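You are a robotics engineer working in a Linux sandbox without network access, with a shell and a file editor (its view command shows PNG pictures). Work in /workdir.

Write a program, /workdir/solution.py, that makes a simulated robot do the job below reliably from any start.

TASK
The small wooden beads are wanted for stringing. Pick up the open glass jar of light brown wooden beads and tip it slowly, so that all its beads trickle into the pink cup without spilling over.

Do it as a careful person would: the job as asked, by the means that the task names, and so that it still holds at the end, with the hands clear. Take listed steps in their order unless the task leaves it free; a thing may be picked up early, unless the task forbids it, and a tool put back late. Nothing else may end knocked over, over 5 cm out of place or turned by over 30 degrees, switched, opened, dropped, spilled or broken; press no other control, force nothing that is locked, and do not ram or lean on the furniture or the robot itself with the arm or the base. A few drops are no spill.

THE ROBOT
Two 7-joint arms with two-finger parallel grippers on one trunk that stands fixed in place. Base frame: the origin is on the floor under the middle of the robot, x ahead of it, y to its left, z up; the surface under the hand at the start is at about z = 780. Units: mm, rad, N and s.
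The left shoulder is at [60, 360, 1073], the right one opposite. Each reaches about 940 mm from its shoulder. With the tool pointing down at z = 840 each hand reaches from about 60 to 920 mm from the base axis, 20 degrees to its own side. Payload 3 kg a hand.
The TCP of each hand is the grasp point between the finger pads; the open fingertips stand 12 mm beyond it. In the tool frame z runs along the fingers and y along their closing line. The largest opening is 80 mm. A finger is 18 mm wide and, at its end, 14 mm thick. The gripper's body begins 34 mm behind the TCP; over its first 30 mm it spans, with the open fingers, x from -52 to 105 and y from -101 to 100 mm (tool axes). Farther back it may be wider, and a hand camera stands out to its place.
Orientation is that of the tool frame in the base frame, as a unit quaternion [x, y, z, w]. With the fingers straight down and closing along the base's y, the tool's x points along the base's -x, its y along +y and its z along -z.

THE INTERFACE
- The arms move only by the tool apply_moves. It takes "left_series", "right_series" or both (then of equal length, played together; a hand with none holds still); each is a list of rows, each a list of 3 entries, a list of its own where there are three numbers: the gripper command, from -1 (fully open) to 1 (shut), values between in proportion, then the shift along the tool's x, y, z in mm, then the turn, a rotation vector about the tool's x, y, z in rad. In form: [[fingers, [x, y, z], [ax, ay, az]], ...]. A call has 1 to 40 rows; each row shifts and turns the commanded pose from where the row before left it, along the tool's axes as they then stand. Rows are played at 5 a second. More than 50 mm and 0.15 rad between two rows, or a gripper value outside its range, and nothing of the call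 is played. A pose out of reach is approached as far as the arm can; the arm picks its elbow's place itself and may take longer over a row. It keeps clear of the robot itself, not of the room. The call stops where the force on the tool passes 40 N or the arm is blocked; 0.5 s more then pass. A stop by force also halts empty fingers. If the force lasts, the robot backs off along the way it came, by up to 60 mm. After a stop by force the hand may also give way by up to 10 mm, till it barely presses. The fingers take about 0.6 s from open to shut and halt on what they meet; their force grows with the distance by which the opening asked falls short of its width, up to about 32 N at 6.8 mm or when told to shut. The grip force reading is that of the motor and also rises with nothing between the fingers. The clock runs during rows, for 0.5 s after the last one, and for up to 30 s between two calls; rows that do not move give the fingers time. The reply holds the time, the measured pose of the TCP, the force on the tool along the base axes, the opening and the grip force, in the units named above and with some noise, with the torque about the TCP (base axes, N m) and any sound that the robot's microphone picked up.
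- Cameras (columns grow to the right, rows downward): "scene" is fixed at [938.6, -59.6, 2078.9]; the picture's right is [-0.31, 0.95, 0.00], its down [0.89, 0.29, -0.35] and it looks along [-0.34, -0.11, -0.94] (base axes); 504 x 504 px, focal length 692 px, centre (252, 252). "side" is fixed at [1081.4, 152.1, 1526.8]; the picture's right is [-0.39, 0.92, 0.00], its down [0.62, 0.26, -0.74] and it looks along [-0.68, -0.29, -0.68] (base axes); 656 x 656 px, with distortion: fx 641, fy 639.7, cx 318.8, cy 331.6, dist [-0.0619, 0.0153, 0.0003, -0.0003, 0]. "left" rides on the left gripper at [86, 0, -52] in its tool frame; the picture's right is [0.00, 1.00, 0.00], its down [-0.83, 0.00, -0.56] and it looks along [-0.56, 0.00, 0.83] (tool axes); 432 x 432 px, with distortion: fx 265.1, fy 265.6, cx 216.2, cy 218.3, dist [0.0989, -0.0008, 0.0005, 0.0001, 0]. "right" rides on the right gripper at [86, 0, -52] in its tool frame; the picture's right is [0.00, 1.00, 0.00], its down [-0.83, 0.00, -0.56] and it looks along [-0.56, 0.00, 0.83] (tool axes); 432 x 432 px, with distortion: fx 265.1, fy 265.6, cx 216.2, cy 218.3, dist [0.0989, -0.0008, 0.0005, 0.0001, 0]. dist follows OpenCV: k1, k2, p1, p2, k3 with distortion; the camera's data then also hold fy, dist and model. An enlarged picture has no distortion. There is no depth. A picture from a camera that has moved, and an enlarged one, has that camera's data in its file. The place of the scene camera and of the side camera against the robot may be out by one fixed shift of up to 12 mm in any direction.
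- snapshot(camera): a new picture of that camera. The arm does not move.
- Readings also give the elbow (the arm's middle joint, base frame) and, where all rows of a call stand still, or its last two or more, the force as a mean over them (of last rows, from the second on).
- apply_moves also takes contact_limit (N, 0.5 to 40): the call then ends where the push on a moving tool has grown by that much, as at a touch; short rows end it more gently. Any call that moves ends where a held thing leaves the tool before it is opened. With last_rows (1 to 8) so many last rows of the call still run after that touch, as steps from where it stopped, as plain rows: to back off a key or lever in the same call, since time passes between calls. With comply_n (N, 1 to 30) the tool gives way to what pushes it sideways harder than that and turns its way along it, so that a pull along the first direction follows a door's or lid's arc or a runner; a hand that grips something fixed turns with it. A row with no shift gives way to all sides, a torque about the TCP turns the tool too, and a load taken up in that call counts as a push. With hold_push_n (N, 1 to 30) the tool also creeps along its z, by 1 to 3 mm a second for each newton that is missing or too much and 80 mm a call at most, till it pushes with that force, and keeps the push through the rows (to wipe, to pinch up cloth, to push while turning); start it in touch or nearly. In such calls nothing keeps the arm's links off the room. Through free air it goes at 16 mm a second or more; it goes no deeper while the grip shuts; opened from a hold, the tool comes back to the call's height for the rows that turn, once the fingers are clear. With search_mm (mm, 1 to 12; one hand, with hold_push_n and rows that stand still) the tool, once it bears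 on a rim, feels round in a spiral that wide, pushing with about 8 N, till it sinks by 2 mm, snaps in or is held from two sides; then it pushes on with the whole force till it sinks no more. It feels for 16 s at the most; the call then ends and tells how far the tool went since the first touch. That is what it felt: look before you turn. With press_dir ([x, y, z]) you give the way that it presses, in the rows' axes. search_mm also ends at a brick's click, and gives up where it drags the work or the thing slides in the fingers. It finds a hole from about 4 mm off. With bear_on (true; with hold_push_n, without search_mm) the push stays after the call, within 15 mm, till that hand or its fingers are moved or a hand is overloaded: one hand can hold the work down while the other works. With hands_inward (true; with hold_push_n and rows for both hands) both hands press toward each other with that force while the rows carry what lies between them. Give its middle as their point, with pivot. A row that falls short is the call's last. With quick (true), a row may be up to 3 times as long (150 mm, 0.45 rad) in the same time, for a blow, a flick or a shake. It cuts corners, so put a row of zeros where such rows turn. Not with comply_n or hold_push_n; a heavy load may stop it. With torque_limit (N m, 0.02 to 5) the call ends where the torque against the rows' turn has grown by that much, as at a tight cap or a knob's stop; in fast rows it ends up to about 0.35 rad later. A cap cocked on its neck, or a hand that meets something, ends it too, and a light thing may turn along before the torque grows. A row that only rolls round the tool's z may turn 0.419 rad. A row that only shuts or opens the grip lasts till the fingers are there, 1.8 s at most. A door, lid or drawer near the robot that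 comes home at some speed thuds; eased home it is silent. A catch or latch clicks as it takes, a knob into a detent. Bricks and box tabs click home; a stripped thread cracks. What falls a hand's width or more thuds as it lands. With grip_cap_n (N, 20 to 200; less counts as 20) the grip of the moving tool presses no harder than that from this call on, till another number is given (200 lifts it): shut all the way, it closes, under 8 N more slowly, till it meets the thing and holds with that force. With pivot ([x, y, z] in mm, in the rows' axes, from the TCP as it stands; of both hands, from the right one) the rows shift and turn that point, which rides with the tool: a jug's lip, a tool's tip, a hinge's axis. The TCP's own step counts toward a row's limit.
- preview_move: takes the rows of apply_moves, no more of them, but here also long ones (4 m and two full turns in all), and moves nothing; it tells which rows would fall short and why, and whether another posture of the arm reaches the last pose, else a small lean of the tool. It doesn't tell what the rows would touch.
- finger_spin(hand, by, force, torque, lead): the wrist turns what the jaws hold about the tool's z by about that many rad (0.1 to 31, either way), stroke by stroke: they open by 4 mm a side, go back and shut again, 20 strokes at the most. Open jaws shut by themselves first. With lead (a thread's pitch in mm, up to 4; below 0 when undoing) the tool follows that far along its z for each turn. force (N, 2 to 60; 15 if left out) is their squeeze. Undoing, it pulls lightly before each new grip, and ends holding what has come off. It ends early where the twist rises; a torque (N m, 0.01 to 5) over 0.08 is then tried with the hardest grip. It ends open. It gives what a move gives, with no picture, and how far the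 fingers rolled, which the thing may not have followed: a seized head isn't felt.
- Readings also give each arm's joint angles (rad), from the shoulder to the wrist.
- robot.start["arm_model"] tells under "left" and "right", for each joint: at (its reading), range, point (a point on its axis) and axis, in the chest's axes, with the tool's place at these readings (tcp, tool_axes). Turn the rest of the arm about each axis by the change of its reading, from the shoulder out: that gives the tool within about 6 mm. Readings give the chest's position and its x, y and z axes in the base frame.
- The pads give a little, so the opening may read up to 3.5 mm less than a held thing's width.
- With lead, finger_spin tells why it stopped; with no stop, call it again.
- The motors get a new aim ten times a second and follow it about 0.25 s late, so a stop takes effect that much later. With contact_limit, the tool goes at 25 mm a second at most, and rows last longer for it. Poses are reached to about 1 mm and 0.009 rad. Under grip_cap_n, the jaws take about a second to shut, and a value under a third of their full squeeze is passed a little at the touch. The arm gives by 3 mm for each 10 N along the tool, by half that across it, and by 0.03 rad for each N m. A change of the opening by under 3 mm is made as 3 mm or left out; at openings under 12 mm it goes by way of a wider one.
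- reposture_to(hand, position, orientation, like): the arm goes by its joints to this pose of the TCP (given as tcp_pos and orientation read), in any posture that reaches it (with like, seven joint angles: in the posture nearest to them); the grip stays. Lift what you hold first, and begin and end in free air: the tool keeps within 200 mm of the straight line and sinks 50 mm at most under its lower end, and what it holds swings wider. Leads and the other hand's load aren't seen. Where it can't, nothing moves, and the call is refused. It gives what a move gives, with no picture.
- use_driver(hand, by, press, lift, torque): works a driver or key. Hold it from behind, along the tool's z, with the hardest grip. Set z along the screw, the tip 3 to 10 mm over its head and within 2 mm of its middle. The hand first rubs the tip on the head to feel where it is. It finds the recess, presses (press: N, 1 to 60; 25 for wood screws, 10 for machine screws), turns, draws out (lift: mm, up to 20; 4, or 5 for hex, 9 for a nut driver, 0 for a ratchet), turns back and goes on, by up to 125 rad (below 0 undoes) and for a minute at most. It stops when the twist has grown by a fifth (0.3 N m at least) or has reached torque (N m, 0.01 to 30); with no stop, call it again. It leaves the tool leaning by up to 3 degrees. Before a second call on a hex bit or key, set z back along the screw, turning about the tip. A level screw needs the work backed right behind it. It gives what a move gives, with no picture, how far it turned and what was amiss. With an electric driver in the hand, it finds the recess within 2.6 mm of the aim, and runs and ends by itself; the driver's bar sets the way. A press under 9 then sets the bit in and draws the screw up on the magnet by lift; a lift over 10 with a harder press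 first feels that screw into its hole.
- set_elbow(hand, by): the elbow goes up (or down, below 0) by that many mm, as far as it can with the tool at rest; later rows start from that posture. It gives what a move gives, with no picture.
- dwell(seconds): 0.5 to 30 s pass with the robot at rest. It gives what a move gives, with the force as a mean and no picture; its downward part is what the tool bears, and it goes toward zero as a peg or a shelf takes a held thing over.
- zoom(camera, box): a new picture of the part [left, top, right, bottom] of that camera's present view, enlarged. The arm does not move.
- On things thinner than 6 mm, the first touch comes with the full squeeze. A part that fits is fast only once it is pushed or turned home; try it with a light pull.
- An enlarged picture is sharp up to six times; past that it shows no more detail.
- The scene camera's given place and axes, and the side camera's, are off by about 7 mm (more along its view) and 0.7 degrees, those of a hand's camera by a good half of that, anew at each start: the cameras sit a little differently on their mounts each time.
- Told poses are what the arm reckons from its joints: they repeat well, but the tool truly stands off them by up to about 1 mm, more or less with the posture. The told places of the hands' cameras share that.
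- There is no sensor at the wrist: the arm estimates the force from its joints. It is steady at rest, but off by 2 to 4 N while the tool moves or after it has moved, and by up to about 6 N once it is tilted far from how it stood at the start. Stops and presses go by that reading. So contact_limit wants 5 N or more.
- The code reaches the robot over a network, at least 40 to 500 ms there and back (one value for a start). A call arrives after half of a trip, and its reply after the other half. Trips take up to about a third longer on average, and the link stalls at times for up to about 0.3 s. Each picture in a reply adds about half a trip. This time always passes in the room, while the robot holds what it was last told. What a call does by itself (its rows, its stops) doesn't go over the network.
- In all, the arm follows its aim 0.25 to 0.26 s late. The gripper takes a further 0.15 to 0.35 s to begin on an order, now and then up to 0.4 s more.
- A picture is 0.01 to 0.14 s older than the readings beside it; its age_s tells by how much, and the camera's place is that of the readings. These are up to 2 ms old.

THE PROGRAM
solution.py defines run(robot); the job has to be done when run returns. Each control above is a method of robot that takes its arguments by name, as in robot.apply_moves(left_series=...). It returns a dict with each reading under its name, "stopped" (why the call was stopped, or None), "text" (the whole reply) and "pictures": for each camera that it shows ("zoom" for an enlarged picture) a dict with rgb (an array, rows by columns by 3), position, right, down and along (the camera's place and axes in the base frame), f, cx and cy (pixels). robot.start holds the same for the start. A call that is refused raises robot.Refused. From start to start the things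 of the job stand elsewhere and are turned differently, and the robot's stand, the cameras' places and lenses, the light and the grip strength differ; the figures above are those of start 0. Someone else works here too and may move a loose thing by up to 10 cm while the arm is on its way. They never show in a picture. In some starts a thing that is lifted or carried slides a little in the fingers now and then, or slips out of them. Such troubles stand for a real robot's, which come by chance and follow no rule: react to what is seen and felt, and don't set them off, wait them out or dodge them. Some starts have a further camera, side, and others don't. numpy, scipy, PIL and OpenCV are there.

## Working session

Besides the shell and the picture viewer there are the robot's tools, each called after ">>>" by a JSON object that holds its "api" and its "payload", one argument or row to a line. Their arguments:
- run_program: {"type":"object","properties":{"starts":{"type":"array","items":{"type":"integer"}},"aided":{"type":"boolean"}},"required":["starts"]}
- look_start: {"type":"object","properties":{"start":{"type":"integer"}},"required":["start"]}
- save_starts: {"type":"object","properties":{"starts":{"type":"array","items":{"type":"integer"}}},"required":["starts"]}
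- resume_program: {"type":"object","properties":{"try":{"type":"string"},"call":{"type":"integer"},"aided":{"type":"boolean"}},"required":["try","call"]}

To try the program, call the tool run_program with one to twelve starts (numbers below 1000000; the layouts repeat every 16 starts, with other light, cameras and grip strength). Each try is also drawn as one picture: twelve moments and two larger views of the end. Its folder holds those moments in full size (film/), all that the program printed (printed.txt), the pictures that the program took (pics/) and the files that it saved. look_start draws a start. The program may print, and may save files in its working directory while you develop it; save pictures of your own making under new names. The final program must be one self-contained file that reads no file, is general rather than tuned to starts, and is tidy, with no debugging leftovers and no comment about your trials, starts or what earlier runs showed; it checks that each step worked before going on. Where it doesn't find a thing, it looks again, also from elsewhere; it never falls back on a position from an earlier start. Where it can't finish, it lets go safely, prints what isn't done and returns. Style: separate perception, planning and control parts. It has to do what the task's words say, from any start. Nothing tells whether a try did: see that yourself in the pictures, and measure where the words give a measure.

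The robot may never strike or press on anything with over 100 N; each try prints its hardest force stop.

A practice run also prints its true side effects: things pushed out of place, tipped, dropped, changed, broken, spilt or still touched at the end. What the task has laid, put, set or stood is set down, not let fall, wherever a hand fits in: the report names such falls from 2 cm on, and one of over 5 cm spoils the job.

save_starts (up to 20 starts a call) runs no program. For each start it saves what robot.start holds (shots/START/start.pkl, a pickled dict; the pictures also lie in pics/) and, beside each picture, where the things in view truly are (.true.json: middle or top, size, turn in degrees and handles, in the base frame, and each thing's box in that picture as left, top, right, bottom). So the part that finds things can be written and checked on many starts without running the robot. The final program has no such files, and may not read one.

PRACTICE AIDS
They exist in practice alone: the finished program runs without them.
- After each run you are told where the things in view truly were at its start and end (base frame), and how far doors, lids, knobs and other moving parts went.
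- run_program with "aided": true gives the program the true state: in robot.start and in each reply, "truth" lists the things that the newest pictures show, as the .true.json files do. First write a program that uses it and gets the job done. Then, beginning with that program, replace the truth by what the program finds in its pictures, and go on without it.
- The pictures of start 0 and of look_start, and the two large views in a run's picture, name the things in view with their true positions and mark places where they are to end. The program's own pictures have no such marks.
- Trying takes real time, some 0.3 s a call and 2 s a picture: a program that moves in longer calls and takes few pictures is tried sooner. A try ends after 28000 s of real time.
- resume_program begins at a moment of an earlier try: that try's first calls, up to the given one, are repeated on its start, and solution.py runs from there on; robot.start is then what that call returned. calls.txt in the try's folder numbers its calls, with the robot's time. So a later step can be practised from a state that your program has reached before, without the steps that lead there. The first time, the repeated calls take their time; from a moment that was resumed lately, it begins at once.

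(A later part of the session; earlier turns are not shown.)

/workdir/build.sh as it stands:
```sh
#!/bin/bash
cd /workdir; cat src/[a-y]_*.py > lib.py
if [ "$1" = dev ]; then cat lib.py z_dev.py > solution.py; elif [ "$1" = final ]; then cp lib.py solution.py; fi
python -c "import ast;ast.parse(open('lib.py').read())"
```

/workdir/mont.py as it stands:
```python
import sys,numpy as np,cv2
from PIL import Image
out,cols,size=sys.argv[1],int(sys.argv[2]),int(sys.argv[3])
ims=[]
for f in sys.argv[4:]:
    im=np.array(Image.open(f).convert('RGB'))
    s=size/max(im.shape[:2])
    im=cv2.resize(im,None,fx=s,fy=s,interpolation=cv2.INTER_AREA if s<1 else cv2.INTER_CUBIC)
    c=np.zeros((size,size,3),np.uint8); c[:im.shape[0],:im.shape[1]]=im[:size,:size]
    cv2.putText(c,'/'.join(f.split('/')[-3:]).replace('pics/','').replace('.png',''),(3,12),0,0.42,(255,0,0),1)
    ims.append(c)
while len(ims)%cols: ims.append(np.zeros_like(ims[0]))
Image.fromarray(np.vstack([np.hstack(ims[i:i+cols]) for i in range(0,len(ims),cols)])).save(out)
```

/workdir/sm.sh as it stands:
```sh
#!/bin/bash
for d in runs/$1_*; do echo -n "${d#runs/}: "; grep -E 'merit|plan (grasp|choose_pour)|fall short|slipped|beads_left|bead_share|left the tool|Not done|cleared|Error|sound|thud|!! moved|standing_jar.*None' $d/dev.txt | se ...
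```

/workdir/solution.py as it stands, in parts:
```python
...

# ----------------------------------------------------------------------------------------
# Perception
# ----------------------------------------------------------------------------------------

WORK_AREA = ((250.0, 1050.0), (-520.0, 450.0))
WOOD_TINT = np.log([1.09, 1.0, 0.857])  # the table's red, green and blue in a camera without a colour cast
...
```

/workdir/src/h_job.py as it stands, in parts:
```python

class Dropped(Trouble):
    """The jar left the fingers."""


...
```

>>> {"api": "run_program", "payload": {
  "starts": [36,32,38,129,159,160,111,143,107,165,196,172],
  "aided": true
}}

```text
start 36: the program ran to its end; ended at 198 s after 125 calls; force stops 0; side effects: none; picture: runs/018_start36/film.png
truly, at the start (base frame, mm): jar of wooden beads middle [658.0, 174.0, 829.0], turned 162.0 degrees; weighing cup middle [453.0, -106.0, 818.0], turned 1.0 degrees; lid middle [587.0, -283.0, 874.0], turned -135.0 degrees; jar of turquoise glass beads middle [587.0, -283.0, 829.0], turned -135.0 degrees; lid middle [636.0, -198.0, 787.0], turned -135.0 degrees; lid of the ultrasonic cleaner middle [841.0, -190.0, 890.0], turned to -0.0 degrees (shut 0.0, open 102.0); start key of the ultrasonic cleaner middle [773.0, -122.0, 831.0], slid to -0.0 (shut 0.0, open 2.0); water jug middle [647.0, -435.0, 852.0], turned -45.0 degrees; ultrasonic cleaner middle [832.0, -181.0, 833.0], turned -135.0 degrees
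truly, at the end (base frame, mm): jar of wooden beads middle [657.0, 175.0, 829.0], turned 137.0 degrees; weighing cup middle [453.0, -106.0, 818.0], turned 1.0 degrees; lid middle [587.0, -283.0, 874.0], turned -135.0 degrees
truly, parts that move: lid of the ultrasonic cleaner turns from 0 (shut) to 102 (open) degrees: -0 at the start, -0 to -0 on the way, -0 at the end; start key of the ultrasonic cleaner slides from 0 (shut) to 2 (open) mm: -0 at the start, -0 to -0 on the way, -0 at the end; bead scale tare button slides from 0 (shut) to 2 (open) mm: -0 at the start, -0 to -0 on the way, -0 at the end
   !! moved jar of wooden beads [658.0, 174.0, 829.0] [656.0, 173.0, 829.0]
The jar slipped out of the fingers; looking for it.
The jar slipped out of the fingers; looking for it.
Done: the beads are in the pink cup and the empty jar stands

start 32: the program ran to its end; ended at 157 s after 77 calls; force stops 0; side effects: none; picture: runs/018_start32/film.png
truly, at the start (base frame, mm): jar of wooden beads middle [818.0, -88.0, 829.0], turned -148.0 degrees; weighing cup middle [541.0, -251.0, 818.0], turned -90.0 degrees; lid middle [693.0, -318.0, 874.0], turned -135.0 degrees; jar of turquoise glass beads middle [693.0, -318.0, 829.0], turned -135.0 degrees; water jug middle [753.0, -470.0, 852.0], turned -45.0 degrees
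truly, at the end (base frame, mm): jar of wooden beads middle [821.0, -91.0, 829.0], turned -149.0 degrees; weighing cup middle [541.0, -251.0, 818.0], turned -90.0 degrees; start key of the ultrasonic cleaner middle [879.0, -158.0, 831.0], slid to -0.0 (shut 0.0, open 2.0); bead scale tare button middle [964.0, -31.0, 803.0], slid to -0.0 (shut 0.0, open 2.0); lid middle [742.0, -233.0, 787.0], turned -135.0 degrees; lid of the ultrasonic cleaner middle [947.0, -225.0, 890.0], turned to -0.0 degrees (shut 0.0, open 102.0); lid middle [693.0, -318.0, 874.0], turned -135.0 degrees; ultrasonic cleaner middle [938.0, -216.0, 833.0], turned -135.0 degrees; jar of turquoise glass beads middle [693.0, -318.0, 829.0], turned -135.0 degrees
truly, parts that move: start key of the ultrasonic cleaner slides from 0 (shut) to 2 (open) mm: -0 at the start, -0 to -0 on the way, -0 at the end; bead scale tare button slides from 0 (shut) to 2 (open) mm: -0 at the start, -0 to -0 on the way, -0 at the end; lid of the ultrasonic cleaner turns from 0 (shut) to 102 (open) degrees: -0 at the start, -0 to -0 on the way, -0 at the end
Done: the beads are in the pink cup and the empty jar stands

start 38: the program ran to its end; ended at 137 s after 73 calls; force stops 0; side effects: none; picture: runs/018_start38/film.png
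truly, at the start (base frame, mm): jar of wooden beads middle [715.0, -94.0, 829.0], turned -175.0 degrees; weighing cup middle [556.0, -166.0, 818.0], turned -77.0 degrees; lid middle [622.0, -318.0, 874.0], turned -135.0 degrees; water jug middle [682.0, -470.0, 852.0], turned -45.0 degrees; jar of turquoise glass beads middle [622.0, -318.0, 829.0], turned -135.0 degrees
truly, at the end (base frame, mm): jar of wooden beads middle [715.0, -95.0, 829.0], turned -175.0 degrees; weighing cup middle [556.0, -166.0, 818.0], turned -77.0 degrees; start key of the ultrasonic cleaner middle [808.0, -158.0, 831.0], slid to -0.0 (shut 0.0, open 2.0); bead scale tare button middle [894.0, -31.0, 803.0], slid to -0.0 (shut 0.0, open 2.0); lid of the ultrasonic cleaner middle [876.0, -225.0, 890.0], turned to -0.0 degrees (shut 0.0, open 102.0); lid middle [672.0, -233.0, 787.0], turned -135.0 degrees; ultrasonic cleaner middle [867.0, -216.0, 833.0], turned -135.0 degrees; lid middle [622.0, -318.0, 874.0], turned -135.0 degrees; bead scale middle [993.0, -53.0, 793.0], turned -135.0 degrees
truly, parts that move: bead scale tare button slides from 0 (shut) to 2 (open) mm: -0 at the start, -0 to -0 on the way, -0 at the end; start key of the ultrasonic cleaner slides from 0 (shut) to 2 (open) mm: -0 at the start, -0 to -0 on the way, -0 at the end; lid of the ultrasonic cleaner turns from 0 (shut) to 102 (open) degrees: -0 at the start, -0 to -0 on the way, -0 at the end
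Done: the beads are in the pink cup and the empty jar stands

start 129: the program ran to its end; ended at 135 s after 77 calls; force stops 0; side effects: none; picture: runs/018_start129/film.png
truly, at the start (base frame, mm): jar of wooden beads middle [782.0, 178.0, 829.0], turned 86.0 degrees; weighing cup middle [666.0, -105.0, 818.0], turned -46.0 degrees; lid middle [658.0, -283.0, 874.0], turned -135.0 degrees; jar of turquoise glass beads middle [658.0, -283.0, 829.0], turned -135.0 degrees; lid middle [707.0, -198.0, 787.0], turned -135.0 degrees; lid of the ultrasonic cleaner middle [911.0, -190.0, 890.0], turned to -0.0 degrees (shut 0.0, open 102.0); water jug middle [718.0, -435.0, 852.0], turned -45.0 degrees
truly, at the end (base frame, mm): jar of wooden beads middle [784.0, 175.0, 829.0], turned 86.0 degrees; weighing cup middle [666.0, -105.0, 818.0], turned -46.0 degrees
truly, parts that move: lid of the ultrasonic cleaner turns from 0 (shut) to 102 (open) degrees: -0 at the start, -0 to -0 on the way, -0 at the end; bead scale tare button slides from 0 (shut) to 2 (open) mm: -0 at the start, -0 to -0 on the way, -0 at the end; start key of the ultrasonic cleaner slides from 0 (shut) to 2 (open) mm: -0 at the start, -0 to -0 on the way, -0 at the end
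Done: the beads are in the pink cup and the empty jar stands

start 159: the program ran to its end; ended at 136 s after 76 calls; force stops 0; side effects: none; picture: runs/018_start159/film.png
truly, at the start (base frame, mm): jar of wooden beads middle [663.0, -1.0, 829.0], turned -26.0 degrees; weighing cup middle [532.0, -109.0, 818.0], turned 56.0 degrees; lid middle [658.0, -283.0, 874.0], turned -135.0 degrees; jar of turquoise glass beads middle [658.0, -283.0, 829.0], turned -135.0 degrees
truly, at the end (base frame, mm): jar of wooden beads middle [663.0, -2.0, 829.0], turned -27.0 degrees; weighing cup middle [532.0, -109.0, 818.0], turned 56.0 degrees; start key of the ultrasonic cleaner middle [844.0, -122.0, 831.0], slid to -0.0 (shut 0.0, open 2.0); bead scale tare button middle [929.0, 4.0, 803.0], slid to -0.0 (shut 0.0, open 2.0)
truly, parts that move: start key of the ultrasonic cleaner slides from 0 (shut) to 2 (open) mm: -0 at the start, -0 to -0 on the way, -0 at the end; bead scale tare button slides from 0 (shut) to 2 (open) mm: -0 at the start, -0 to -0 on the way, -0 at the end; lid of the ultrasonic cleaner turns from 0 (shut) to 102 (open) degrees: -0 at the start, -0 to -0 on the way, -0 at the end
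Done: the beads are in the pink cup and the empty jar stands

start 160: the program ran to its end; ended at 138 s after 77 calls; force stops 0; side effects: none; picture: runs/018_start160/film.png
truly, at the start (base frame, mm): jar of wooden beads middle [818.0, -88.0, 829.0], turned -148.0 degrees; weighing cup middle [541.0, -251.0, 818.0], turned -90.0 degrees
truly, at the end (base frame, mm): jar of wooden beads middle [815.0, -91.0, 829.0], turned -150.0 degrees; weighing cup middle [541.0, -251.0, 818.0], turned -90.0 degrees; start key of the ultrasonic cleaner middle [879.0, -158.0, 831.0], slid to -0.0 (shut 0.0, open 2.0); bead scale tare button middle [964.0, -31.0, 803.0], slid to -0.0 (shut 0.0, open 2.0); lid middle [743.0, -233.0, 787.0], turned -135.0 degrees; lid of the ultrasonic cleaner middle [947.0, -225.0, 890.0], turned to -0.0 degrees (shut 0.0, open 102.0); lid middle [693.0, -318.0, 874.0], turned -135.0 degrees; ultrasonic cleaner middle [938.0, -216.0, 833.0], turned -135.0 degrees; jar of turquoise glass beads middle [693.0, -318.0, 829.0], turned -135.0 degrees
truly, parts that move: start key of the ultrasonic cleaner slides from 0 (shut) to 2 (open) mm: -0 at the start, -0 to -0 on the way, -0 at the end; bead scale tare button slides from 0 (shut) to 2 (open) mm: -0 at the start, -0 to -0 on the way, -0 at the end; lid of the ultrasonic cleaner turns from 0 (shut) to 102 (open) degrees: -0 at the start, -0 to -0 on the way, -0 at the end
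Done: the beads are in the pink cup and the empty jar stands

start 111: the program ran to its end; ended at 131 s after 77 calls; force stops 0; side effects: none; picture: runs/018_start111/film.png
truly, at the start (base frame, mm): jar of wooden beads middle [663.0, -1.0, 829.0], turned -26.0 degrees; weighing cup middle [532.0, -109.0, 818.0], turned 56.0 degrees; lid middle [658.0, -283.0, 874.0], turned -135.0 degrees; jar of turquoise glass beads middle [658.0, -283.0, 829.0], turned -135.0 degrees; water jug middle [718.0, -435.0, 852.0], turned -45.0 degrees
truly, at the end (base frame, mm): jar of wooden beads middle [662.0, 0.0, 829.0], turned -27.0 degrees; weighing cup middle [532.0, -109.0, 818.0], turned 56.0 degrees; start key of the ultrasonic cleaner middle [844.0, -122.0, 831.0], slid to -0.0 (shut 0.0, open 2.0)
truly, parts that move: start key of the ultrasonic cleaner slides from 0 (shut) to 2 (open) mm: -0 at the start, -0 to -0 on the way, -0 at the end; bead scale tare button slides from 0 (shut) to 2 (open) mm: -0 at the start, -0 to -0 on the way, -0 at the end; lid of the ultrasonic cleaner turns from 0 (shut) to 102 (open) degrees: -0 at the start, -0 to -0 on the way, -0 at the end
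Done: the beads are in the pink cup and the empty jar stands

start 143: the program ran to its end; ended at 159 s after 78 calls; force stops 0; side effects: none; picture: runs/018_start143/film.png
truly, at the start (base frame, mm): jar of wooden beads middle [663.0, -1.0, 829.0], turned -26.0 degrees; weighing cup middle [532.0, -109.0, 818.0], turned 56.0 degrees; lid middle [658.0, -283.0, 874.0], turned -135.0 degrees; jar of turquoise glass beads middle [658.0, -283.0, 829.0], turned -135.0 degrees
truly, at the end (base frame, mm): jar of wooden beads middle [663.0, -1.0, 829.0], turned -26.0 degrees; weighing cup middle [532.0, -109.0, 818.0], turned 56.0 degrees; start key of the ultrasonic cleaner middle [844.0, -122.0, 831.0], slid to -0.0 (shut 0.0, open 2.0); bead scale tare button middle [929.0, 4.0, 803.0], slid to -0.0 (shut 0.0, open 2.0)
truly, parts that move: bead scale tare button slides from 0 (shut) to 2 (open) mm: -0 at the start, -0 to -0 on the way, -0 at the end; start key of the ultrasonic cleaner slides from 0 (shut) to 2 (open) mm: -0 at the start, -0 to -0 on the way, -0 at the end; lid of the ultrasonic cleaner turns from 0 (shut) to 102 (open) degrees: -0 at the start, -0 to -0 on the way, -0 at the end
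Done: the beads are in the pink cup and the empty jar stands

start 107: the program ran to its end; ended at 176 s after 72 calls; force stops 0; side effects: none; picture: runs/018_start107/film.png
truly, at the start (base frame, mm): jar of wooden beads middle [688.0, 53.0, 829.0], turned 36.0 degrees; weighing cup middle [542.0, 1.0, 818.0], turned -29.0 degrees; lid middle [622.0, -247.0, 874.0], turned -135.0 degrees; jar of turquoise glass beads middle [622.0, -247.0, 829.0], turned -135.0 degrees; lid middle [672.0, -163.0, 787.0], turned -135.0 degrees; water jug middle [682.0, -399.0, 852.0], turned -45.0 degrees; lid of the ultrasonic cleaner middle [876.0, -155.0, 890.0], turned to -0.0 degrees (shut 0.0, open 102.0); start key of the ultrasonic cleaner middle [808.0, -87.0, 831.0], slid to -0.0 (shut 0.0, open 2.0)
truly, at the end (base frame, mm): jar of wooden beads middle [687.0, 53.0, 829.0], turned 30.0 degrees; weighing cup middle [542.0, 1.0, 818.0], turned -29.0 degrees; bead scale tare button middle [894.0, 40.0, 803.0], slid to -0.0 (shut 0.0, open 2.0); start key of the ultrasonic cleaner middle [808.0, -87.0, 831.0], slid to -0.0 (shut 0.0, open 2.0)
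truly, parts that move: lid of the ultrasonic cleaner turns from 0 (shut) to 102 (open) degrees: -0 at the start, -0 to -0 on the way, -0 at the end; start key of the ultrasonic cleaner slides from 0 (shut) to 2 (open) mm: -0 at the start, -0 to -0 on the way, -0 at the end; bead scale tare button slides from 0 (shut) to 2 (open) mm: -0 at the start, -0 to -0 on the way, -0 at the end
Done: the beads are in the pink cup and the empty jar stands

start 165: the program ran to its end; ended at 126 s after 72 calls; force stops 0; side effects: none; picture: runs/018_start165/film.png
truly, at the start (base frame, mm): jar of wooden beads middle [608.0, 91.0, 829.0], turned 151.0 degrees; weighing cup middle [623.0, -67.0, 818.0], turned -48.0 degrees; lid middle [622.0, -247.0, 874.0], turned -135.0 degrees; jar of turquoise glass beads middle [622.0, -247.0, 829.0], turned -135.0 degrees; lid middle [672.0, -163.0, 787.0], turned -135.0 degrees; water jug middle [682.0, -399.0, 852.0], turned -45.0 degrees
truly, at the end (base frame, mm): jar of wooden beads middle [608.0, 87.0, 829.0], turned 151.0 degrees; weighing cup middle [623.0, -67.0, 818.0], turned -48.0 degrees; bead scale tare button middle [894.0, 40.0, 803.0], slid to -0.0 (shut 0.0, open 2.0)
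truly, parts that move: bead scale tare button slides from 0 (shut) to 2 (open) mm: -0 at the start, -0 to -0 on the way, -0 at the end; start key of the ultrasonic cleaner slides from 0 (shut) to 2 (open) mm: -0 at the start, -0 to -0 on the way, -0 at the end; lid of the ultrasonic cleaner turns from 0 (shut) to 102 (open) degrees: -0 at the start, -0 to -0 on the way, -0 at the end
Done: the beads are in the pink cup and the empty jar stands

start 196: the program ran to its end; ended at 175 s after 80 calls; force stops 0; side effects: none; picture: runs/018_start196/film.png
truly, at the start (base frame, mm): jar of wooden beads middle [658.0, 174.0, 829.0], turned 162.0 degrees; weighing cup middle [453.0, -106.0, 818.0], turned 1.0 degrees; lid middle [587.0, -283.0, 874.0], turned -135.0 degrees; jar of turquoise glass beads middle [587.0, -283.0, 829.0], turned -135.0 degrees; lid of the ultrasonic cleaner middle [841.0, -190.0, 890.0], turned to -0.0 degrees (shut 0.0, open 102.0); lid middle [636.0, -198.0, 787.0], turned -135.0 degrees
truly, at the end (base frame, mm): jar of wooden beads middle [658.0, 173.0, 829.0], turned 165.0 degrees; weighing cup middle [453.0, -106.0, 818.0], turned 1.0 degrees; lid middle [587.0, -283.0, 874.0], turned -135.0 degrees
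truly, parts that move: lid of the ultrasonic cleaner turns from 0 (shut) to 102 (open) degrees: -0 at the start, -0 to -0 on the way, -0 at the end; bead scale tare button slides from 0 (shut) to 2 (open) mm: -0 at the start, -0 to -0 on the way, -0 at the end; start key of the ultrasonic cleaner slides from 0 (shut) to 2 (open) mm: -0 at the start, -0 to -0 on the way, -0 at the end
Done: the beads are in the pink cup and the empty jar stands

start 172: the program ran to its end; ended at 145 s after 77 calls; force stops 0; side effects: none; picture: runs/018_start172/film.png
truly, at the start (base frame, mm): jar of wooden beads middle [767.0, 42.0, 829.0], turned 68.0 degrees; weighing cup middle [580.0, -103.0, 818.0], turned 26.0 degrees; lid middle [658.0, -283.0, 874.0], turned -135.0 degrees; jar of turquoise glass beads middle [658.0, -283.0, 829.0], turned -135.0 degrees; water jug middle [718.0, -435.0, 852.0], turned -45.0 degrees; lid middle [707.0, -198.0, 787.0], turned -135.0 degrees
truly, at the end (base frame, mm): jar of wooden beads middle [767.0, 41.0, 829.0], turned 68.0 degrees; weighing cup middle [580.0, -103.0, 818.0], turned 26.0 degrees; bead scale tare button middle [929.0, 4.0, 803.0], slid to -0.0 (shut 0.0, open 2.0); start key of the ultrasonic cleaner middle [844.0, -122.0, 831.0], slid to -0.0 (shut 0.0, open 2.0)
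truly, parts that move: bead scale tare button slides from 0 (shut) to 2 (open) mm: -0 at the start, -0 to -0 on the way, -0 at the end; start key of the ultrasonic cleaner slides from 0 (shut) to 2 (open) mm: -0 at the start, -0 to -0 on the way, -0 at the end; lid of the ultrasonic cleaner turns from 0 (shut) to 102 (open) degrees: -0 at the start, -0 to -0 on the way, -0 at the end
Done: the beads are in the pink cup and the empty jar stands
```

```bash
cd /workdir && ./sm.sh 018 | cut -c1-700; grep -nE -B4 -A8 "slipped" runs/018_start36/dev.txt | cut -c1-190
```

```text
018_start107:  m 4.93; grasp: -82 ; m 4.95; choose_pour: [-117, -45, -60, 0] ; [57] beads_left: 0 ; m 5; [72] bead_share: 0.47 ; pivot -0.3 tilt 0.4 true tilt 1 err(tool) [-0.1 -1.1 -0.1] 
018_start111:  m 4.99; grasp: -70 ; m 4.95; choose_pour: [-125, -45, -60, 0] ; [60] beads_left: 0 ; m 5; [77] bead_share: 0.49 ; pivot -0.1 tilt 0.2 true tilt 1 err(tool) [-0.2  0.5  0. ] 
018_start129:  m 4.99; grasp: -55 ; m 4.78; choose_pour: [-87, -45, -110, 0] ; [60] beads_left: 0 ; m 5; [77] bead_share: 0.55 ; pivot -2.0 tilt 0.2 true tilt 2 err(tool) [-1.2 -0.1 -1.4] 
018_start143:  m 4.99; grasp: -72 ; m 4.95; choose_pour: [-125, -45, -60, 0] ; [60] beads_left: 0 ; m 5; [78] bead_share: 0.43 ; pivot -1.2 tilt 0.2 true tilt 2 err(tool) [-0.3 -0.5 -0.2] 
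018_start159:  m 4.99; grasp: -71 ; m 4.95; choose_pour: [-125, -45, -60, 0] ; [59] beads_left: 0 ; m 5; [76] bead_share: 0.58 ; pivot -0.8 tilt 0.3 true tilt 1 err(tool) [ 0.4  0.1 -0.2] 
018_start160:  m 4.89; grasp: -51 ; m 4.28; choose_pour: [-117, -25, -10, 0] ; [60] beads_left: 0 ; m 5; [77] bead_share: 0.35 ; pivot -1.2 tilt 0.2 true tilt 1 err(tool) [ 0.8 -1.8 -0.8] 
018_start165:  m 4.88; grasp: -91 ; m 4.58; choose_pour: [-87, -45, -85, 0] ; [57] beads_left: 0 ; m 5; [72] bead_share: 0.44 ; pivot -2.4 tilt 0.1 true tilt 2 err(tool) [ 0.5 -1.4 -2.2] 
018_start172:  m 4.99; grasp: -63 ; m 4.95; choose_pour: [-122, -45, -60, 0] ; [60] beads_left: 0 ; m 4.92; [77] bead_share: 0.58 ; pivot -1.3 tilt 0.2 true tilt 1 err(tool) [-1.4 -0.3 -0.3] 
018_start196:  m 4.88; grasp: -81 ; m 4.95; choose_pour: [-130, -45, -60, 0] ; [61] beads_left: 0 ; m 5; [80] bead_share: 0.66 ; pivot -0.1 tilt 1.3 true tilt 1 err(tool) [ 0.8  0.3 -0.2] 
018_start32:  m 4.92; grasp: -56 ; m 4.25; choose_pour: [-102, -25, -35, 0] ; [60] beads_left: 0 ; m 5; [77] bead_share: 0.48 ; pivot -2.7 tilt 0.1 true tilt 3 err(tool) [ 1.7  1.3 -1.7] 
018_start36:  m 4.99; grasp: -58 ; !! moved jar of wooden beads [658, 174, 829] [656, 173, 829]; m 4.88; choose_pour: [-130, -35, -110, 0] ;#30 apply_moves t=43.8 stop=stopped in row 4 (left hand): the held thing left the tool; L=[613.4, 62.1, 888.8] F=[1.6, 0.4, 3.3] w=0 g=20.7 ;The jar slipped out of the fingers; looking for it.; m 4.99; grasp: -67 ;#50 apply_moves t=70.5 stop=stopped in row 5 (left hand): the held thing left the tool; L=[613.7, 87.7, 878.7] F=[2.2, 1.8, -0.1] w=60.3 g=0 ;The jar slipped out of the fingers; looking for it.; m 4.99; grasp: -67 ; m 4.95; choose_pour: [-130, -45, -60, 0] ; [106] beads_left: 0 ; m 5; [125] bead_share: 0.65 ; pivot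 6.1 tilt 0.1 true tilt 1 err(
018_start38:  m 4.99; grasp: -75 ; m 4.91; choose_pour: [-111, -45, -85, 0] ; [58] beads_left: 0 ; m 5; [73] bead_share: 0.52 ; pivot -0.8 tilt 0.3 true tilt 1 err(tool) [-0.2 -0.4  0.5] 
33-   [27] find_cup: [ 455.6 -105.3] share 1.00 err [2.6 0.7] (0.1s)
34-#28 apply_moves t=41.8 stop=None L=[631.4, 117.7, 884.2] F=[1.8, 2.0, -2.6] w=70.3 g=29.3 q=[0.065, 0.524, 0.106, 2.107, 1.791, 1.091, 0.506] 
35-   [29] find_cup: [ 455.9 -105.4] share 1.00 err [2.9 0.6] (0.1s)
36-#30 apply_moves t=43.8 stop=stopped in row 4 (left hand): the held thing left the tool;  L=[613.4, 62.1, 888.8] F=[1.6, 0.4, 3.3] w=0.0 g=20.7 q=[0.115, 0.581, 0.127, 1.995, 1.569, 1.169,
37:The jar slipped out of the fingers; looking for it.
38-#31 apply_moves t=45.8 stop=None L=[613.0, 62.7, 886.8] F=[1.9, 0.6, -0.3] w=79.9 g=0.0 q=[0.112, 0.585, 0.127, 1.995, 1.571, 1.171, 0.578] 
39-#32 apply_moves t=48.8 stop=None L=[612.5, 226.6, 1072.1] F=[1.7, 0.4, -0.8] w=79.9 g=0.1 q=[-0.094, 0.194, -0.01, 2.08, 1.3, 1.478, 0.859] 
40-   [33] find_standing_jar: reach 140.0 [613.8  81.6] score 1.21 err [-2.2 -1.4] (0.8s)
41-   merit 4.99
42-   plan grasp: -67.0 (0.6s)
43-#34 reposture_to t=52.1 stop=None L=[532.2, 271.3, 1072.2] F=[1.9, 1.4, -0.6] w=79.9 g=0.0 q=[-0.12, -0.204, -0.038, 2.567, 1.553, 1.21, 0.812] 
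44-   [35] find_standing_jar: reach 140.0 [613.8  81.1] score 1.12 err [-2.2 -1.9] (0.8s)
45-   [36] find_cup: [ 455.6 -105.3] share 1.00 err [2.6 0.7] (0.1s)
--
56-   [47] find_standing_jar: reach 140.0 [615.6  82.3] score 1.06 err [-0.4 -0.7] (0.7s)
57-#48 apply_moves t=67.3 stop=None L=[613.9, 87.2, 842.7] F=[1.7, 1.1, -1.2] w=70.3 g=29.1 q=[0.105, 0.581, 0.159, 2.149, 2.056, 1.016, 0.339] 
58-   [49] measure_hold: score 0.42 slide [-0.8  0.3 -0.3] pivot -0.4 tilt 0.3 true tilt 0 err(tool) [0.1 0.6 0.8] (1.7s)
59-#50 apply_moves t=70.5 stop=stopped in row 5 (left hand): the held thing left the tool;  L=[613.7, 87.7, 878.7] F=[2.2, 1.8, -0.1] w=60.3 g=0.0 q=[0.101, 0.489, 0.168, 2.185, 2.04, 0.991,
60:The jar slipped out of the fingers; looking for it.
61-#51 apply_moves t=72.2 stop=None L=[613.7, 87.8, 878.8] F=[2.1, 1.9, -1.3] w=79.9 g=0.1 q=[0.101, 0.489, 0.168, 2.185, 2.04, 0.991, 0.396] 
62-#52 apply_moves t=75.2 stop=None L=[549.0, 238.2, 1071.6] F=[2.9, 2.0, -1.6] w=79.9 g=0.1 q=[-0.091, -0.164, 0.026, 2.525, 1.627, 1.154, 0.819] 
63-   [53] find_standing_jar: reach 140.0 [613.9  81.1] score 1.16 err [-2.1 -1.9] (0.9s)
64-   merit 4.99
65-   plan grasp: -67.0 (0.7s)
66-#54 reposture_to t=77.9 stop=None L=[531.8, 270.3, 1071.9] F=[1.9, 1.8, -0.5] w=79.9 g=0.0 q=[-0.134, -0.204, -0.024, 2.567, 1.555, 1.213, 0.815] 
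67-   [55] find_standing_jar: reach 140.0 [613.6  81.7] score 1.09 err [-2.4 -1.3] (0.7s)
68-   [56] find_cup: [ 455.8 -105.3] share 1.00 err [2.8 0.7] (0.2s)
```

View /workdir/runs/018_start36/film.png

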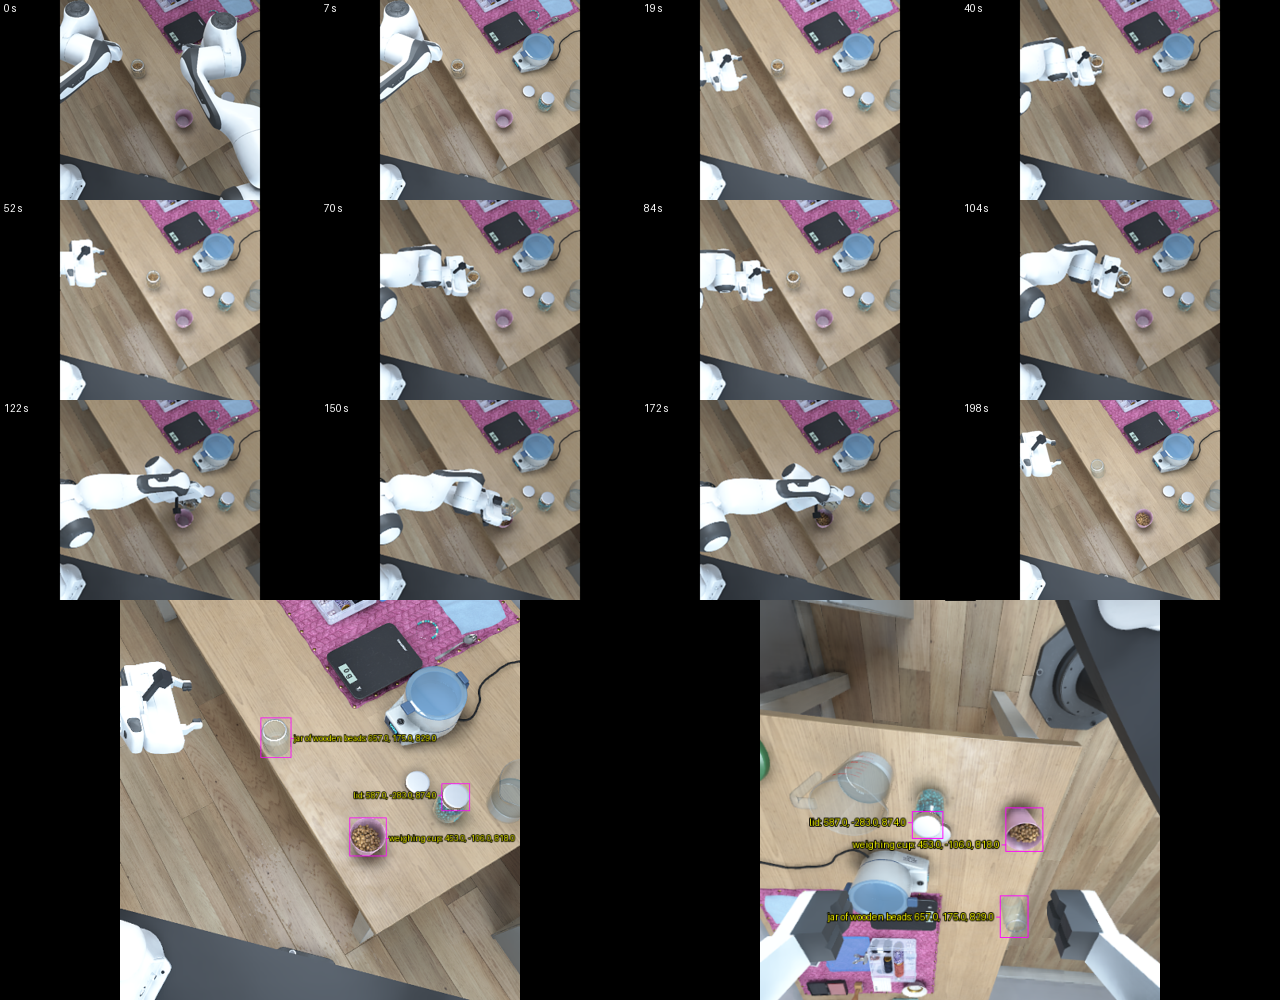

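```bash
cd /workdir && python3 - <<'E'
p='src/h_job.py'; s=open(p).read()
if 'The job' not in s[:400]:
    s=s.replace('''class Dropped(Trouble):''','''# ----------------------------------------------------------------------------------------
# The job
# ----------------------------------------------------------------------------------------

class Dropped(Trouble):''',1)
open(p,'w').write(s)
E
./build.sh final; wc solution.py; awk 'length>120' solution.py; grep -nE "open\(|truth|import |start [0-9]|TODO|debug" solution.py; python3 -m pyflakes solution.py 2>&1 | head; python3 -c "import solution"
```

```text
 1167  6165 55026 solution.py
7:import itertools
8:from collections import namedtuple
10:import cv2
11:import numpy as np
12:from scipy import ndimage
13:from scipy.optimize import least_squares, minimize
14:from scipy.spatial.transform import Rotation
python3.13: No module named pyflakes
```

>>> {"api": "run_program", "payload": {
  "starts": [1000,1001,1002,1003,1004,1005,1006,1007,1008,1009,1010,1011]
}}

```text
start 1000: the program ran to its end; ended at 156 s after 87 calls; force stops 0; side effects: none; picture: runs/019_start1000/film.png
truly, at the start (base frame, mm): jar of wooden beads middle [703.0, 0.0, 829.0], turned -46.0 degrees; weighing cup middle [484.0, -142.0, 818.0], turned -145.0 degrees; lid middle [658.0, -283.0, 874.0], turned -135.0 degrees; jar of turquoise glass beads middle [658.0, -283.0, 829.0], turned -135.0 degrees; water jug middle [718.0, -435.0, 852.0], turned -45.0 degrees
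truly, at the end (base frame, mm): jar of wooden beads middle [703.0, 0.0, 829.0], turned -46.0 degrees; weighing cup middle [484.0, -142.0, 818.0], turned -145.0 degrees; start key of the ultrasonic cleaner middle [844.0, -122.0, 831.0], slid to -0.0 (shut 0.0, open 2.0); bead scale tare button middle [929.0, 4.0, 803.0], slid to -0.0 (shut 0.0, open 2.0)
truly, parts that move: bead scale tare button slides from 0 (shut) to 2 (open) mm: -0 at the start, -0 to -0 on the way, -0 at the end; start key of the ultrasonic cleaner slides from 0 (shut) to 2 (open) mm: -0 at the start, -0 to -0 on the way, -0 at the end; lid of the ultrasonic cleaner turns from 0 (shut) to 102 (open) degrees: -0 at the start, -0 to -0 on the way, -0 at the end
Done: the beads are in the pink cup and the empty jar stands on the table.

start 1001: the program ran to its end; ended at 148 s after 74 calls; force stops 0; side effects: none; picture: runs/019_start1001/film.png
truly, at the start (base frame, mm): jar of wooden beads middle [662.0, 71.0, 829.0], turned -54.0 degrees; weighing cup middle [519.0, -146.0, 818.0], turned 48.0 degrees; lid middle [658.0, -212.0, 874.0], turned -135.0 degrees; jar of turquoise glass beads middle [658.0, -212.0, 829.0], turned -135.0 degrees; water jug middle [718.0, -364.0, 852.0], turned -45.0 degrees; lid middle [707.0, -127.0, 787.0], turned -135.0 degrees
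truly, at the end (base frame, mm): jar of wooden beads middle [662.0, 69.0, 829.0], turned -53.0 degrees; weighing cup middle [519.0, -146.0, 818.0], turned 48.0 degrees; bead scale tare button middle [929.0, 75.0, 803.0], slid to -0.0 (shut 0.0, open 2.0); start key of the ultrasonic cleaner middle [844.0, -52.0, 831.0], slid to -0.0 (shut 0.0, open 2.0)
truly, parts that move: bead scale tare button slides from 0 (shut) to 2 (open) mm: -0 at the start, -0 to -0 on the way, -0 at the end; start key of the ultrasonic cleaner slides from 0 (shut) to 2 (open) mm: -0 at the start, -0 to -0 on the way, -0 at the end; lid of the ultrasonic cleaner turns from 0 (shut) to 102 (open) degrees: -0 at the start, -0 to -0 on the way, -0 at the end
Done: the beads are in the pink cup and the empty jar stands on the table.

start 1002: the program ran to its end; ended at 175 s after 81 calls; force stops 0; side effects: none; picture: runs/019_start1002/film.png
truly, at the start (base frame, mm): jar of wooden beads middle [639.0, 14.0, 829.0], turned -81.0 degrees; weighing cup middle [429.0, -290.0, 818.0], turned -44.0 degrees; lid middle [622.0, -318.0, 874.0], turned -135.0 degrees; water jug middle [682.0, -470.0, 852.0], turned -45.0 degrees; jar of turquoise glass beads middle [622.0, -318.0, 829.0], turned -135.0 degrees; lid middle [672.0, -233.0, 787.0], turned -135.0 degrees
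truly, at the end (base frame, mm): jar of wooden beads middle [639.0, 10.0, 829.0], turned -81.0 degrees; weighing cup middle [429.0, -290.0, 818.0], turned -44.0 degrees; lid middle [622.0, -318.0, 874.0], turned -135.0 degrees; bead scale tare button middle [894.0, -31.0, 803.0], slid to -0.0 (shut 0.0, open 2.0)
truly, parts that move: bead scale tare button slides from 0 (shut) to 2 (open) mm: -0 at the start, -0 to -0 on the way, -0 at the end; start key of the ultrasonic cleaner slides from 0 (shut) to 2 (open) mm: -0 at the start, -0 to -0 on the way, -0 at the end; lid of the ultrasonic cleaner turns from 0 (shut) to 102 (open) degrees: -0 at the start, -0 to -0 on the way, -0 at the end
Done: the beads are in the pink cup and the empty jar stands on the table.

start 1003: the program ran to its end; ended at 143 s after 78 calls; force stops 0; side effects: none; picture: runs/019_start1003/film.png
truly, at the start (base frame, mm): jar of wooden beads middle [688.0, 53.0, 829.0], turned 36.0 degrees; weighing cup middle [542.0, 1.0, 818.0], turned -29.0 degrees; lid middle [622.0, -247.0, 874.0], turned -135.0 degrees; jar of turquoise glass beads middle [622.0, -247.0, 829.0], turned -135.0 degrees; lid of the ultrasonic cleaner middle [876.0, -155.0, 890.0], turned to -0.0 degrees (shut 0.0, open 102.0); water jug middle [682.0, -400.0, 852.0], turned -45.0 degrees; lid middle [672.0, -163.0, 787.0], turned -135.0 degrees; start key of the ultrasonic cleaner middle [808.0, -87.0, 831.0], slid to -0.0 (shut 0.0, open 2.0); ultrasonic cleaner middle [867.0, -146.0, 833.0], turned -135.0 degrees
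truly, at the end (base frame, mm): jar of wooden beads middle [688.0, 52.0, 829.0], turned 36.0 degrees; weighing cup middle [542.0, 1.0, 818.0], turned -29.0 degrees; bead scale tare button middle [894.0, 40.0, 803.0], slid to -0.0 (shut 0.0, open 2.0); start key of the ultrasonic cleaner middle [808.0, -87.0, 831.0], slid to -0.0 (shut 0.0, open 2.0)
truly, parts that move: lid of the ultrasonic cleaner turns from 0 (shut) to 102 (open) degrees: -0 at the start, -0 to -0 on the way, -0 at the end; start key of the ultrasonic cleaner slides from 0 (shut) to 2 (open) mm: -0 at the start, -0 to -0 on the way, -0 at the end; bead scale tare button slides from 0 (shut) to 2 (open) mm: -0 at the start, -0 to -0 on the way, -0 at the end
Done: the beads are in the pink cup and the empty jar stands on the table.

start 1004: the program ran to its end; ended at 155 s after 77 calls; force stops 0; side effects: none; picture: runs/019_start1004/film.png
truly, at the start (base frame, mm): jar of wooden beads middle [767.0, 42.0, 829.0], turned 68.0 degrees; weighing cup middle [580.0, -103.0, 818.0], turned 26.0 degrees; lid middle [658.0, -283.0, 874.0], turned -135.0 degrees; water jug middle [718.0, -435.0, 852.0], turned -45.0 degrees; jar of turquoise glass beads middle [658.0, -283.0, 829.0], turned -135.0 degrees; lid middle [707.0, -198.0, 787.0], turned -135.0 degrees
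truly, at the end (base frame, mm): jar of wooden beads middle [767.0, 41.0, 829.0], turned 68.0 degrees; weighing cup middle [580.0, -103.0, 818.0], turned 26.0 degrees; bead scale tare button middle [929.0, 4.0, 803.0], slid to -0.0 (shut 0.0, open 2.0); start key of the ultrasonic cleaner middle [844.0, -122.0, 831.0], slid to -0.0 (shut 0.0, open 2.0)
truly, parts that move: bead scale tare button slides from 0 (shut) to 2 (open) mm: -0 at the start, -0 to -0 on the way, -0 at the end; start key of the ultrasonic cleaner slides from 0 (shut) to 2 (open) mm: -0 at the start, -0 to -0 on the way, -0 at the end; lid of the ultrasonic cleaner turns from 0 (shut) to 102 (open) degrees: -0 at the start, -0 to -0 on the way, -0 at the end
Done: the beads are in the pink cup and the empty jar stands on the table.

start 1005: the program ran to its end; ended at 168 s after 78 calls; force stops 0; side effects: none; picture: runs/019_start1005/film.png
truly, at the start (base frame, mm): jar of wooden beads middle [739.0, 101.0, 829.0], turned -36.0 degrees; weighing cup middle [631.0, -174.0, 818.0], turned -1.0 degrees; lid middle [728.0, -283.0, 874.0], turned -135.0 degrees; jar of turquoise glass beads middle [728.0, -283.0, 829.0], turned -135.0 degrees; water jug middle [788.0, -435.0, 852.0], turned -45.0 degrees; lid middle [778.0, -198.0, 787.0], turned -135.0 degrees
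truly, at the end (base frame, mm): jar of wooden beads middle [740.0, 100.0, 829.0], turned -36.0 degrees; weighing cup middle [631.0, -174.0, 818.0], turned -1.0 degrees
truly, parts that move: bead scale tare button slides from 0 (shut) to 2 (open) mm: -0 at the start, -0 to -0 on the way, -0 at the end; start key of the ultrasonic cleaner slides from 0 (shut) to 2 (open) mm: -0 at the start, -0 to -0 on the way, -0 at the end; lid of the ultrasonic cleaner turns from 0 (shut) to 102 (open) degrees: -0 at the start, -0 to -0 on the way, -0 at the end
Done: the beads are in the pink cup and the empty jar stands on the table.

start 1006: the program ran to its end; ended at 138 s after 77 calls; force stops 0; side effects: none; picture: runs/019_start1006/film.png
truly, at the start (base frame, mm): jar of wooden beads middle [642.0, 105.0, 829.0], turned 57.0 degrees; weighing cup middle [577.0, -112.0, 818.0], turned 87.0 degrees; lid middle [658.0, -212.0, 874.0], turned -135.0 degrees; jar of turquoise glass beads middle [658.0, -212.0, 829.0], turned -135.0 degrees; water jug middle [718.0, -364.0, 852.0], turned -45.0 degrees; lid middle [707.0, -127.0, 787.0], turned -135.0 degrees; lid of the ultrasonic cleaner middle [911.0, -119.0, 890.0], turned to -0.0 degrees (shut 0.0, open 102.0); start key of the ultrasonic cleaner middle [844.0, -51.0, 831.0], slid to -0.0 (shut 0.0, open 2.0)
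truly, at the end (base frame, mm): jar of wooden beads middle [643.0, 104.0, 829.0], turned 57.0 degrees; weighing cup middle [577.0, -112.0, 818.0], turned 87.0 degrees
truly, parts that move: lid of the ultrasonic cleaner turns from 0 (shut) to 102 (open) degrees: -0 at the start, -0 to -0 on the way, -0 at the end; start key of the ultrasonic cleaner slides from 0 (shut) to 2 (open) mm: -0 at the start, -0 to -0 on the way, -0 at the end; bead scale tare button slides from 0 (shut) to 2 (open) mm: -0 at the start, -0 to -0 on the way, -0 at the end
Done: the beads are in the pink cup and the empty jar stands on the table.

start 1007: the program ran to its end; ended at 132 s after 77 calls; force stops 0; side effects: none; picture: runs/019_start1007/film.png
truly, at the start (base frame, mm): jar of wooden beads middle [663.0, -1.0, 829.0], turned -26.0 degrees; weighing cup middle [532.0, -109.0, 818.0], turned 56.0 degrees; lid middle [658.0, -283.0, 874.0], turned -135.0 degrees; jar of turquoise glass beads middle [658.0, -283.0, 829.0], turned -135.0 degrees; water jug middle [718.0, -435.0, 852.0], turned -45.0 degrees; lid middle [707.0, -198.0, 787.0], turned -135.0 degrees; lid of the ultrasonic cleaner middle [911.0, -190.0, 890.0], turned to -0.0 degrees (shut 0.0, open 102.0); start key of the ultrasonic cleaner middle [844.0, -122.0, 831.0], slid to -0.0 (shut 0.0, open 2.0)
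truly, at the end (base frame, mm): jar of wooden beads middle [664.0, -2.0, 829.0], turned -26.0 degrees; weighing cup middle [532.0, -109.0, 818.0], turned 56.0 degrees; start key of the ultrasonic cleaner middle [844.0, -122.0, 831.0], slid to -0.0 (shut 0.0, open 2.0); bead scale tare button middle [929.0, 4.0, 803.0], slid to -0.0 (shut 0.0, open 2.0)
truly, parts that move: lid of the ultrasonic cleaner turns from 0 (shut) to 102 (open) degrees: -0 at the start, -0 to -0 on the way, -0 at the end; start key of the ultrasonic cleaner slides from 0 (shut) to 2 (open) mm: -0 at the start, -0 to -0 on the way, -0 at the end; bead scale tare button slides from 0 (shut) to 2 (open) mm: -0 at the start, -0 to -0 on the way, -0 at the end
Done: the beads are in the pink cup and the empty jar stands on the table.

start 1008: the program ran to its end; ended at 202 s after 88 calls; force stops 0; side effects: none; picture: runs/019_start1008/film.png
truly, at the start (base frame, mm): jar of wooden beads middle [818.0, -88.0, 829.0], turned -148.0 degrees; weighing cup middle [541.0, -251.0, 818.0], turned -90.0 degrees; lid middle [693.0, -318.0, 874.0], turned -135.0 degrees; water jug middle [753.0, -470.0, 852.0], turned -45.0 degrees; jar of turquoise glass beads middle [693.0, -318.0, 829.0], turned -135.0 degrees
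truly, at the end (base frame, mm): jar of wooden beads middle [819.0, -89.0, 829.0], turned -148.0 degrees; weighing cup middle [541.0, -251.0, 818.0], turned -90.0 degrees; bead scale tare button middle [964.0, -31.0, 803.0], slid to -0.0 (shut 0.0, open 2.0); start key of the ultrasonic cleaner middle [879.0, -158.0, 831.0], slid to -0.0 (shut 0.0, open 2.0); lid of the ultrasonic cleaner middle [947.0, -225.0, 890.0], turned to -0.0 degrees (shut 0.0, open 102.0); ultrasonic cleaner middle [938.0, -216.0, 833.0], turned -135.0 degrees; lid middle [743.0, -233.0, 787.0], turned -135.0 degrees; bead scale middle [1064.0, -53.0, 793.0], turned -135.0 degrees; lid middle [693.0, -318.0, 874.0], turned -135.0 degrees
truly, parts that move: bead scale tare button slides from 0 (shut) to 2 (open) mm: -0 at the start, -0 to -0 on the way, -0 at the end; start key of the ultrasonic cleaner slides from 0 (shut) to 2 (open) mm: -0 at the start, -0 to -0 on the way, -0 at the end; lid of the ultrasonic cleaner turns from 0 (shut) to 102 (open) degrees: -0 at the start, -0 to -0 on the way, -0 at the end
Not done: some beads seem to be left in the jar.

start 1009: the program ran to its end; ended at 139 s after 77 calls; force stops 0; side effects: none; picture: runs/019_start1009/film.png
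truly, at the start (base frame, mm): jar of wooden beads middle [782.0, 178.0, 829.0], turned 86.0 degrees; weighing cup middle [666.0, -105.0, 818.0], turned -46.0 degrees; lid middle [658.0, -283.0, 874.0], turned -135.0 degrees; jar of turquoise glass beads middle [658.0, -283.0, 829.0], turned -135.0 degrees; lid middle [707.0, -198.0, 787.0], turned -135.0 degrees; water jug middle [718.0, -435.0, 852.0], turned -45.0 degrees
truly, at the end (base frame, mm): jar of wooden beads middle [783.0, 178.0, 829.0], turned 86.0 degrees; weighing cup middle [666.0, -105.0, 818.0], turned -46.0 degrees
truly, parts that move: bead scale tare button slides from 0 (shut) to 2 (open) mm: -0 at the start, -0 to -0 on the way, -0 at the end; start key of the ultrasonic cleaner slides from 0 (shut) to 2 (open) mm: -0 at the start, -0 to -0 on the way, -0 at the end; lid of the ultrasonic cleaner turns from 0 (shut) to 102 (open) degrees: -0 at the start, -0 to -0 on the way, -0 at the end
Done: the beads are in the pink cup and the empty jar stands on the table.

start 1010: the program ran to its end; ended at 156 s after 81 calls; force stops 0; side effects: none; picture: runs/019_start1010/film.png
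truly, at the start (base frame, mm): jar of wooden beads middle [776.0, 214.0, 829.0], turned -46.0 degrees; weighing cup middle [506.0, -101.0, 818.0], turned 49.0 degrees; lid middle [693.0, -247.0, 874.0], turned -135.0 degrees; jar of turquoise glass beads middle [693.0, -247.0, 829.0], turned -135.0 degrees; water jug middle [753.0, -399.0, 852.0], turned -45.0 degrees; lid middle [742.0, -162.0, 787.0], turned -135.0 degrees; lid of the ultrasonic cleaner middle [947.0, -155.0, 890.0], turned to -0.0 degrees (shut 0.0, open 102.0); start key of the ultrasonic cleaner middle [879.0, -87.0, 831.0], slid to -0.0 (shut 0.0, open 2.0); ultrasonic cleaner middle [938.0, -145.0, 833.0], turned -135.0 degrees
truly, at the end (base frame, mm): jar of wooden beads middle [776.0, 214.0, 829.0], turned -40.0 degrees; weighing cup middle [506.0, -101.0, 818.0], turned 49.0 degrees
truly, parts that move: lid of the ultrasonic cleaner turns from 0 (shut) to 102 (open) degrees: -0 at the start, -0 to -0 on the way, -0 at the end; start key of the ultrasonic cleaner slides from 0 (shut) to 2 (open) mm: -0 at the start, -0 to -0 on the way, -0 at the end; bead scale tare button slides from 0 (shut) to 2 (open) mm: -0 at the start, -0 to -0 on the way, -0 at the end
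Done: the beads are in the pink cup and the empty jar stands on the table.

start 1011: the program ran to its end; ended at 172 s after 81 calls; force stops 0; side effects: none; picture: runs/019_start1011/film.png
truly, at the start (base frame, mm): jar of wooden beads middle [846.0, 88.0, 829.0], turned 37.0 degrees; weighing cup middle [522.0, -105.0, 818.0], turned -60.0 degrees; lid middle [693.0, -247.0, 874.0], turned -135.0 degrees; jar of turquoise glass beads middle [693.0, -247.0, 829.0], turned -135.0 degrees; water jug middle [753.0, -400.0, 852.0], turned -45.0 degrees; lid middle [742.0, -163.0, 787.0], turned -135.0 degrees
truly, at the end (base frame, mm): jar of wooden beads middle [847.0, 86.0, 829.0], turned 46.0 degrees; weighing cup middle [522.0, -105.0, 818.0], turned -60.0 degrees; bead scale tare button middle [964.0, 40.0, 803.0], slid to -0.0 (shut 0.0, open 2.0); start key of the ultrasonic cleaner middle [879.0, -87.0, 831.0], slid to -0.0 (shut 0.0, open 2.0)
truly, parts that move: bead scale tare button slides from 0 (shut) to 2 (open) mm: -0 at the start, -0 to -0 on the way, -0 at the end; start key of the ultrasonic cleaner slides from 0 (shut) to 2 (open) mm: -0 at the start, -0 to -0 on the way, -0 at the end; lid of the ultrasonic cleaner turns from 0 (shut) to 102 (open) degrees: -0 at the start, -0 to -0 on the way, -0 at the end
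Done: the beads are in the pink cup and the empty jar stands on the table.
```

```bash
cd /workdir && P=runs/019_start1008/pics; python3 mont.py view/m1.png 4 400 $(ls $P/*left.png | tail -12); tail -32 runs/019_start1008/calls.txt | tr '\n' ';'
```

```text
57 124.1 s apply_moves;58 127.0 s dwell;59 129.8 s apply_moves;60 130.2 s snapshot;61 135.0 s apply_moves;62 137.9 s dwell;63 140.7 s apply_moves;64 141.1 s snapshot;65 145.3 s apply_moves;66 148.2 s dwell;67 151.0 s apply_moves;68 151.5 s snapshot;69 156.0 s apply_moves;70 158.9 s dwell;71 161.7 s apply_moves;72 162.2 s snapshot;73 169.4 s apply_moves;74 175.2 s apply_moves;75 175.7 s snapshot;76 177.4 s snapshot;77 179.9 s apply_moves;78 180.3 s snapshot;79 182.5 s apply_moves;80 182.9 s snapshot;81 185.5 s apply_moves;82 185.9 s snapshot;83 189.4 s apply_moves;84 189.8 s snapshot;85 194.7 s apply_moves;86 197.3 s apply_moves;87 200.8 s apply_moves;88 202.0 s apply_moves;
```

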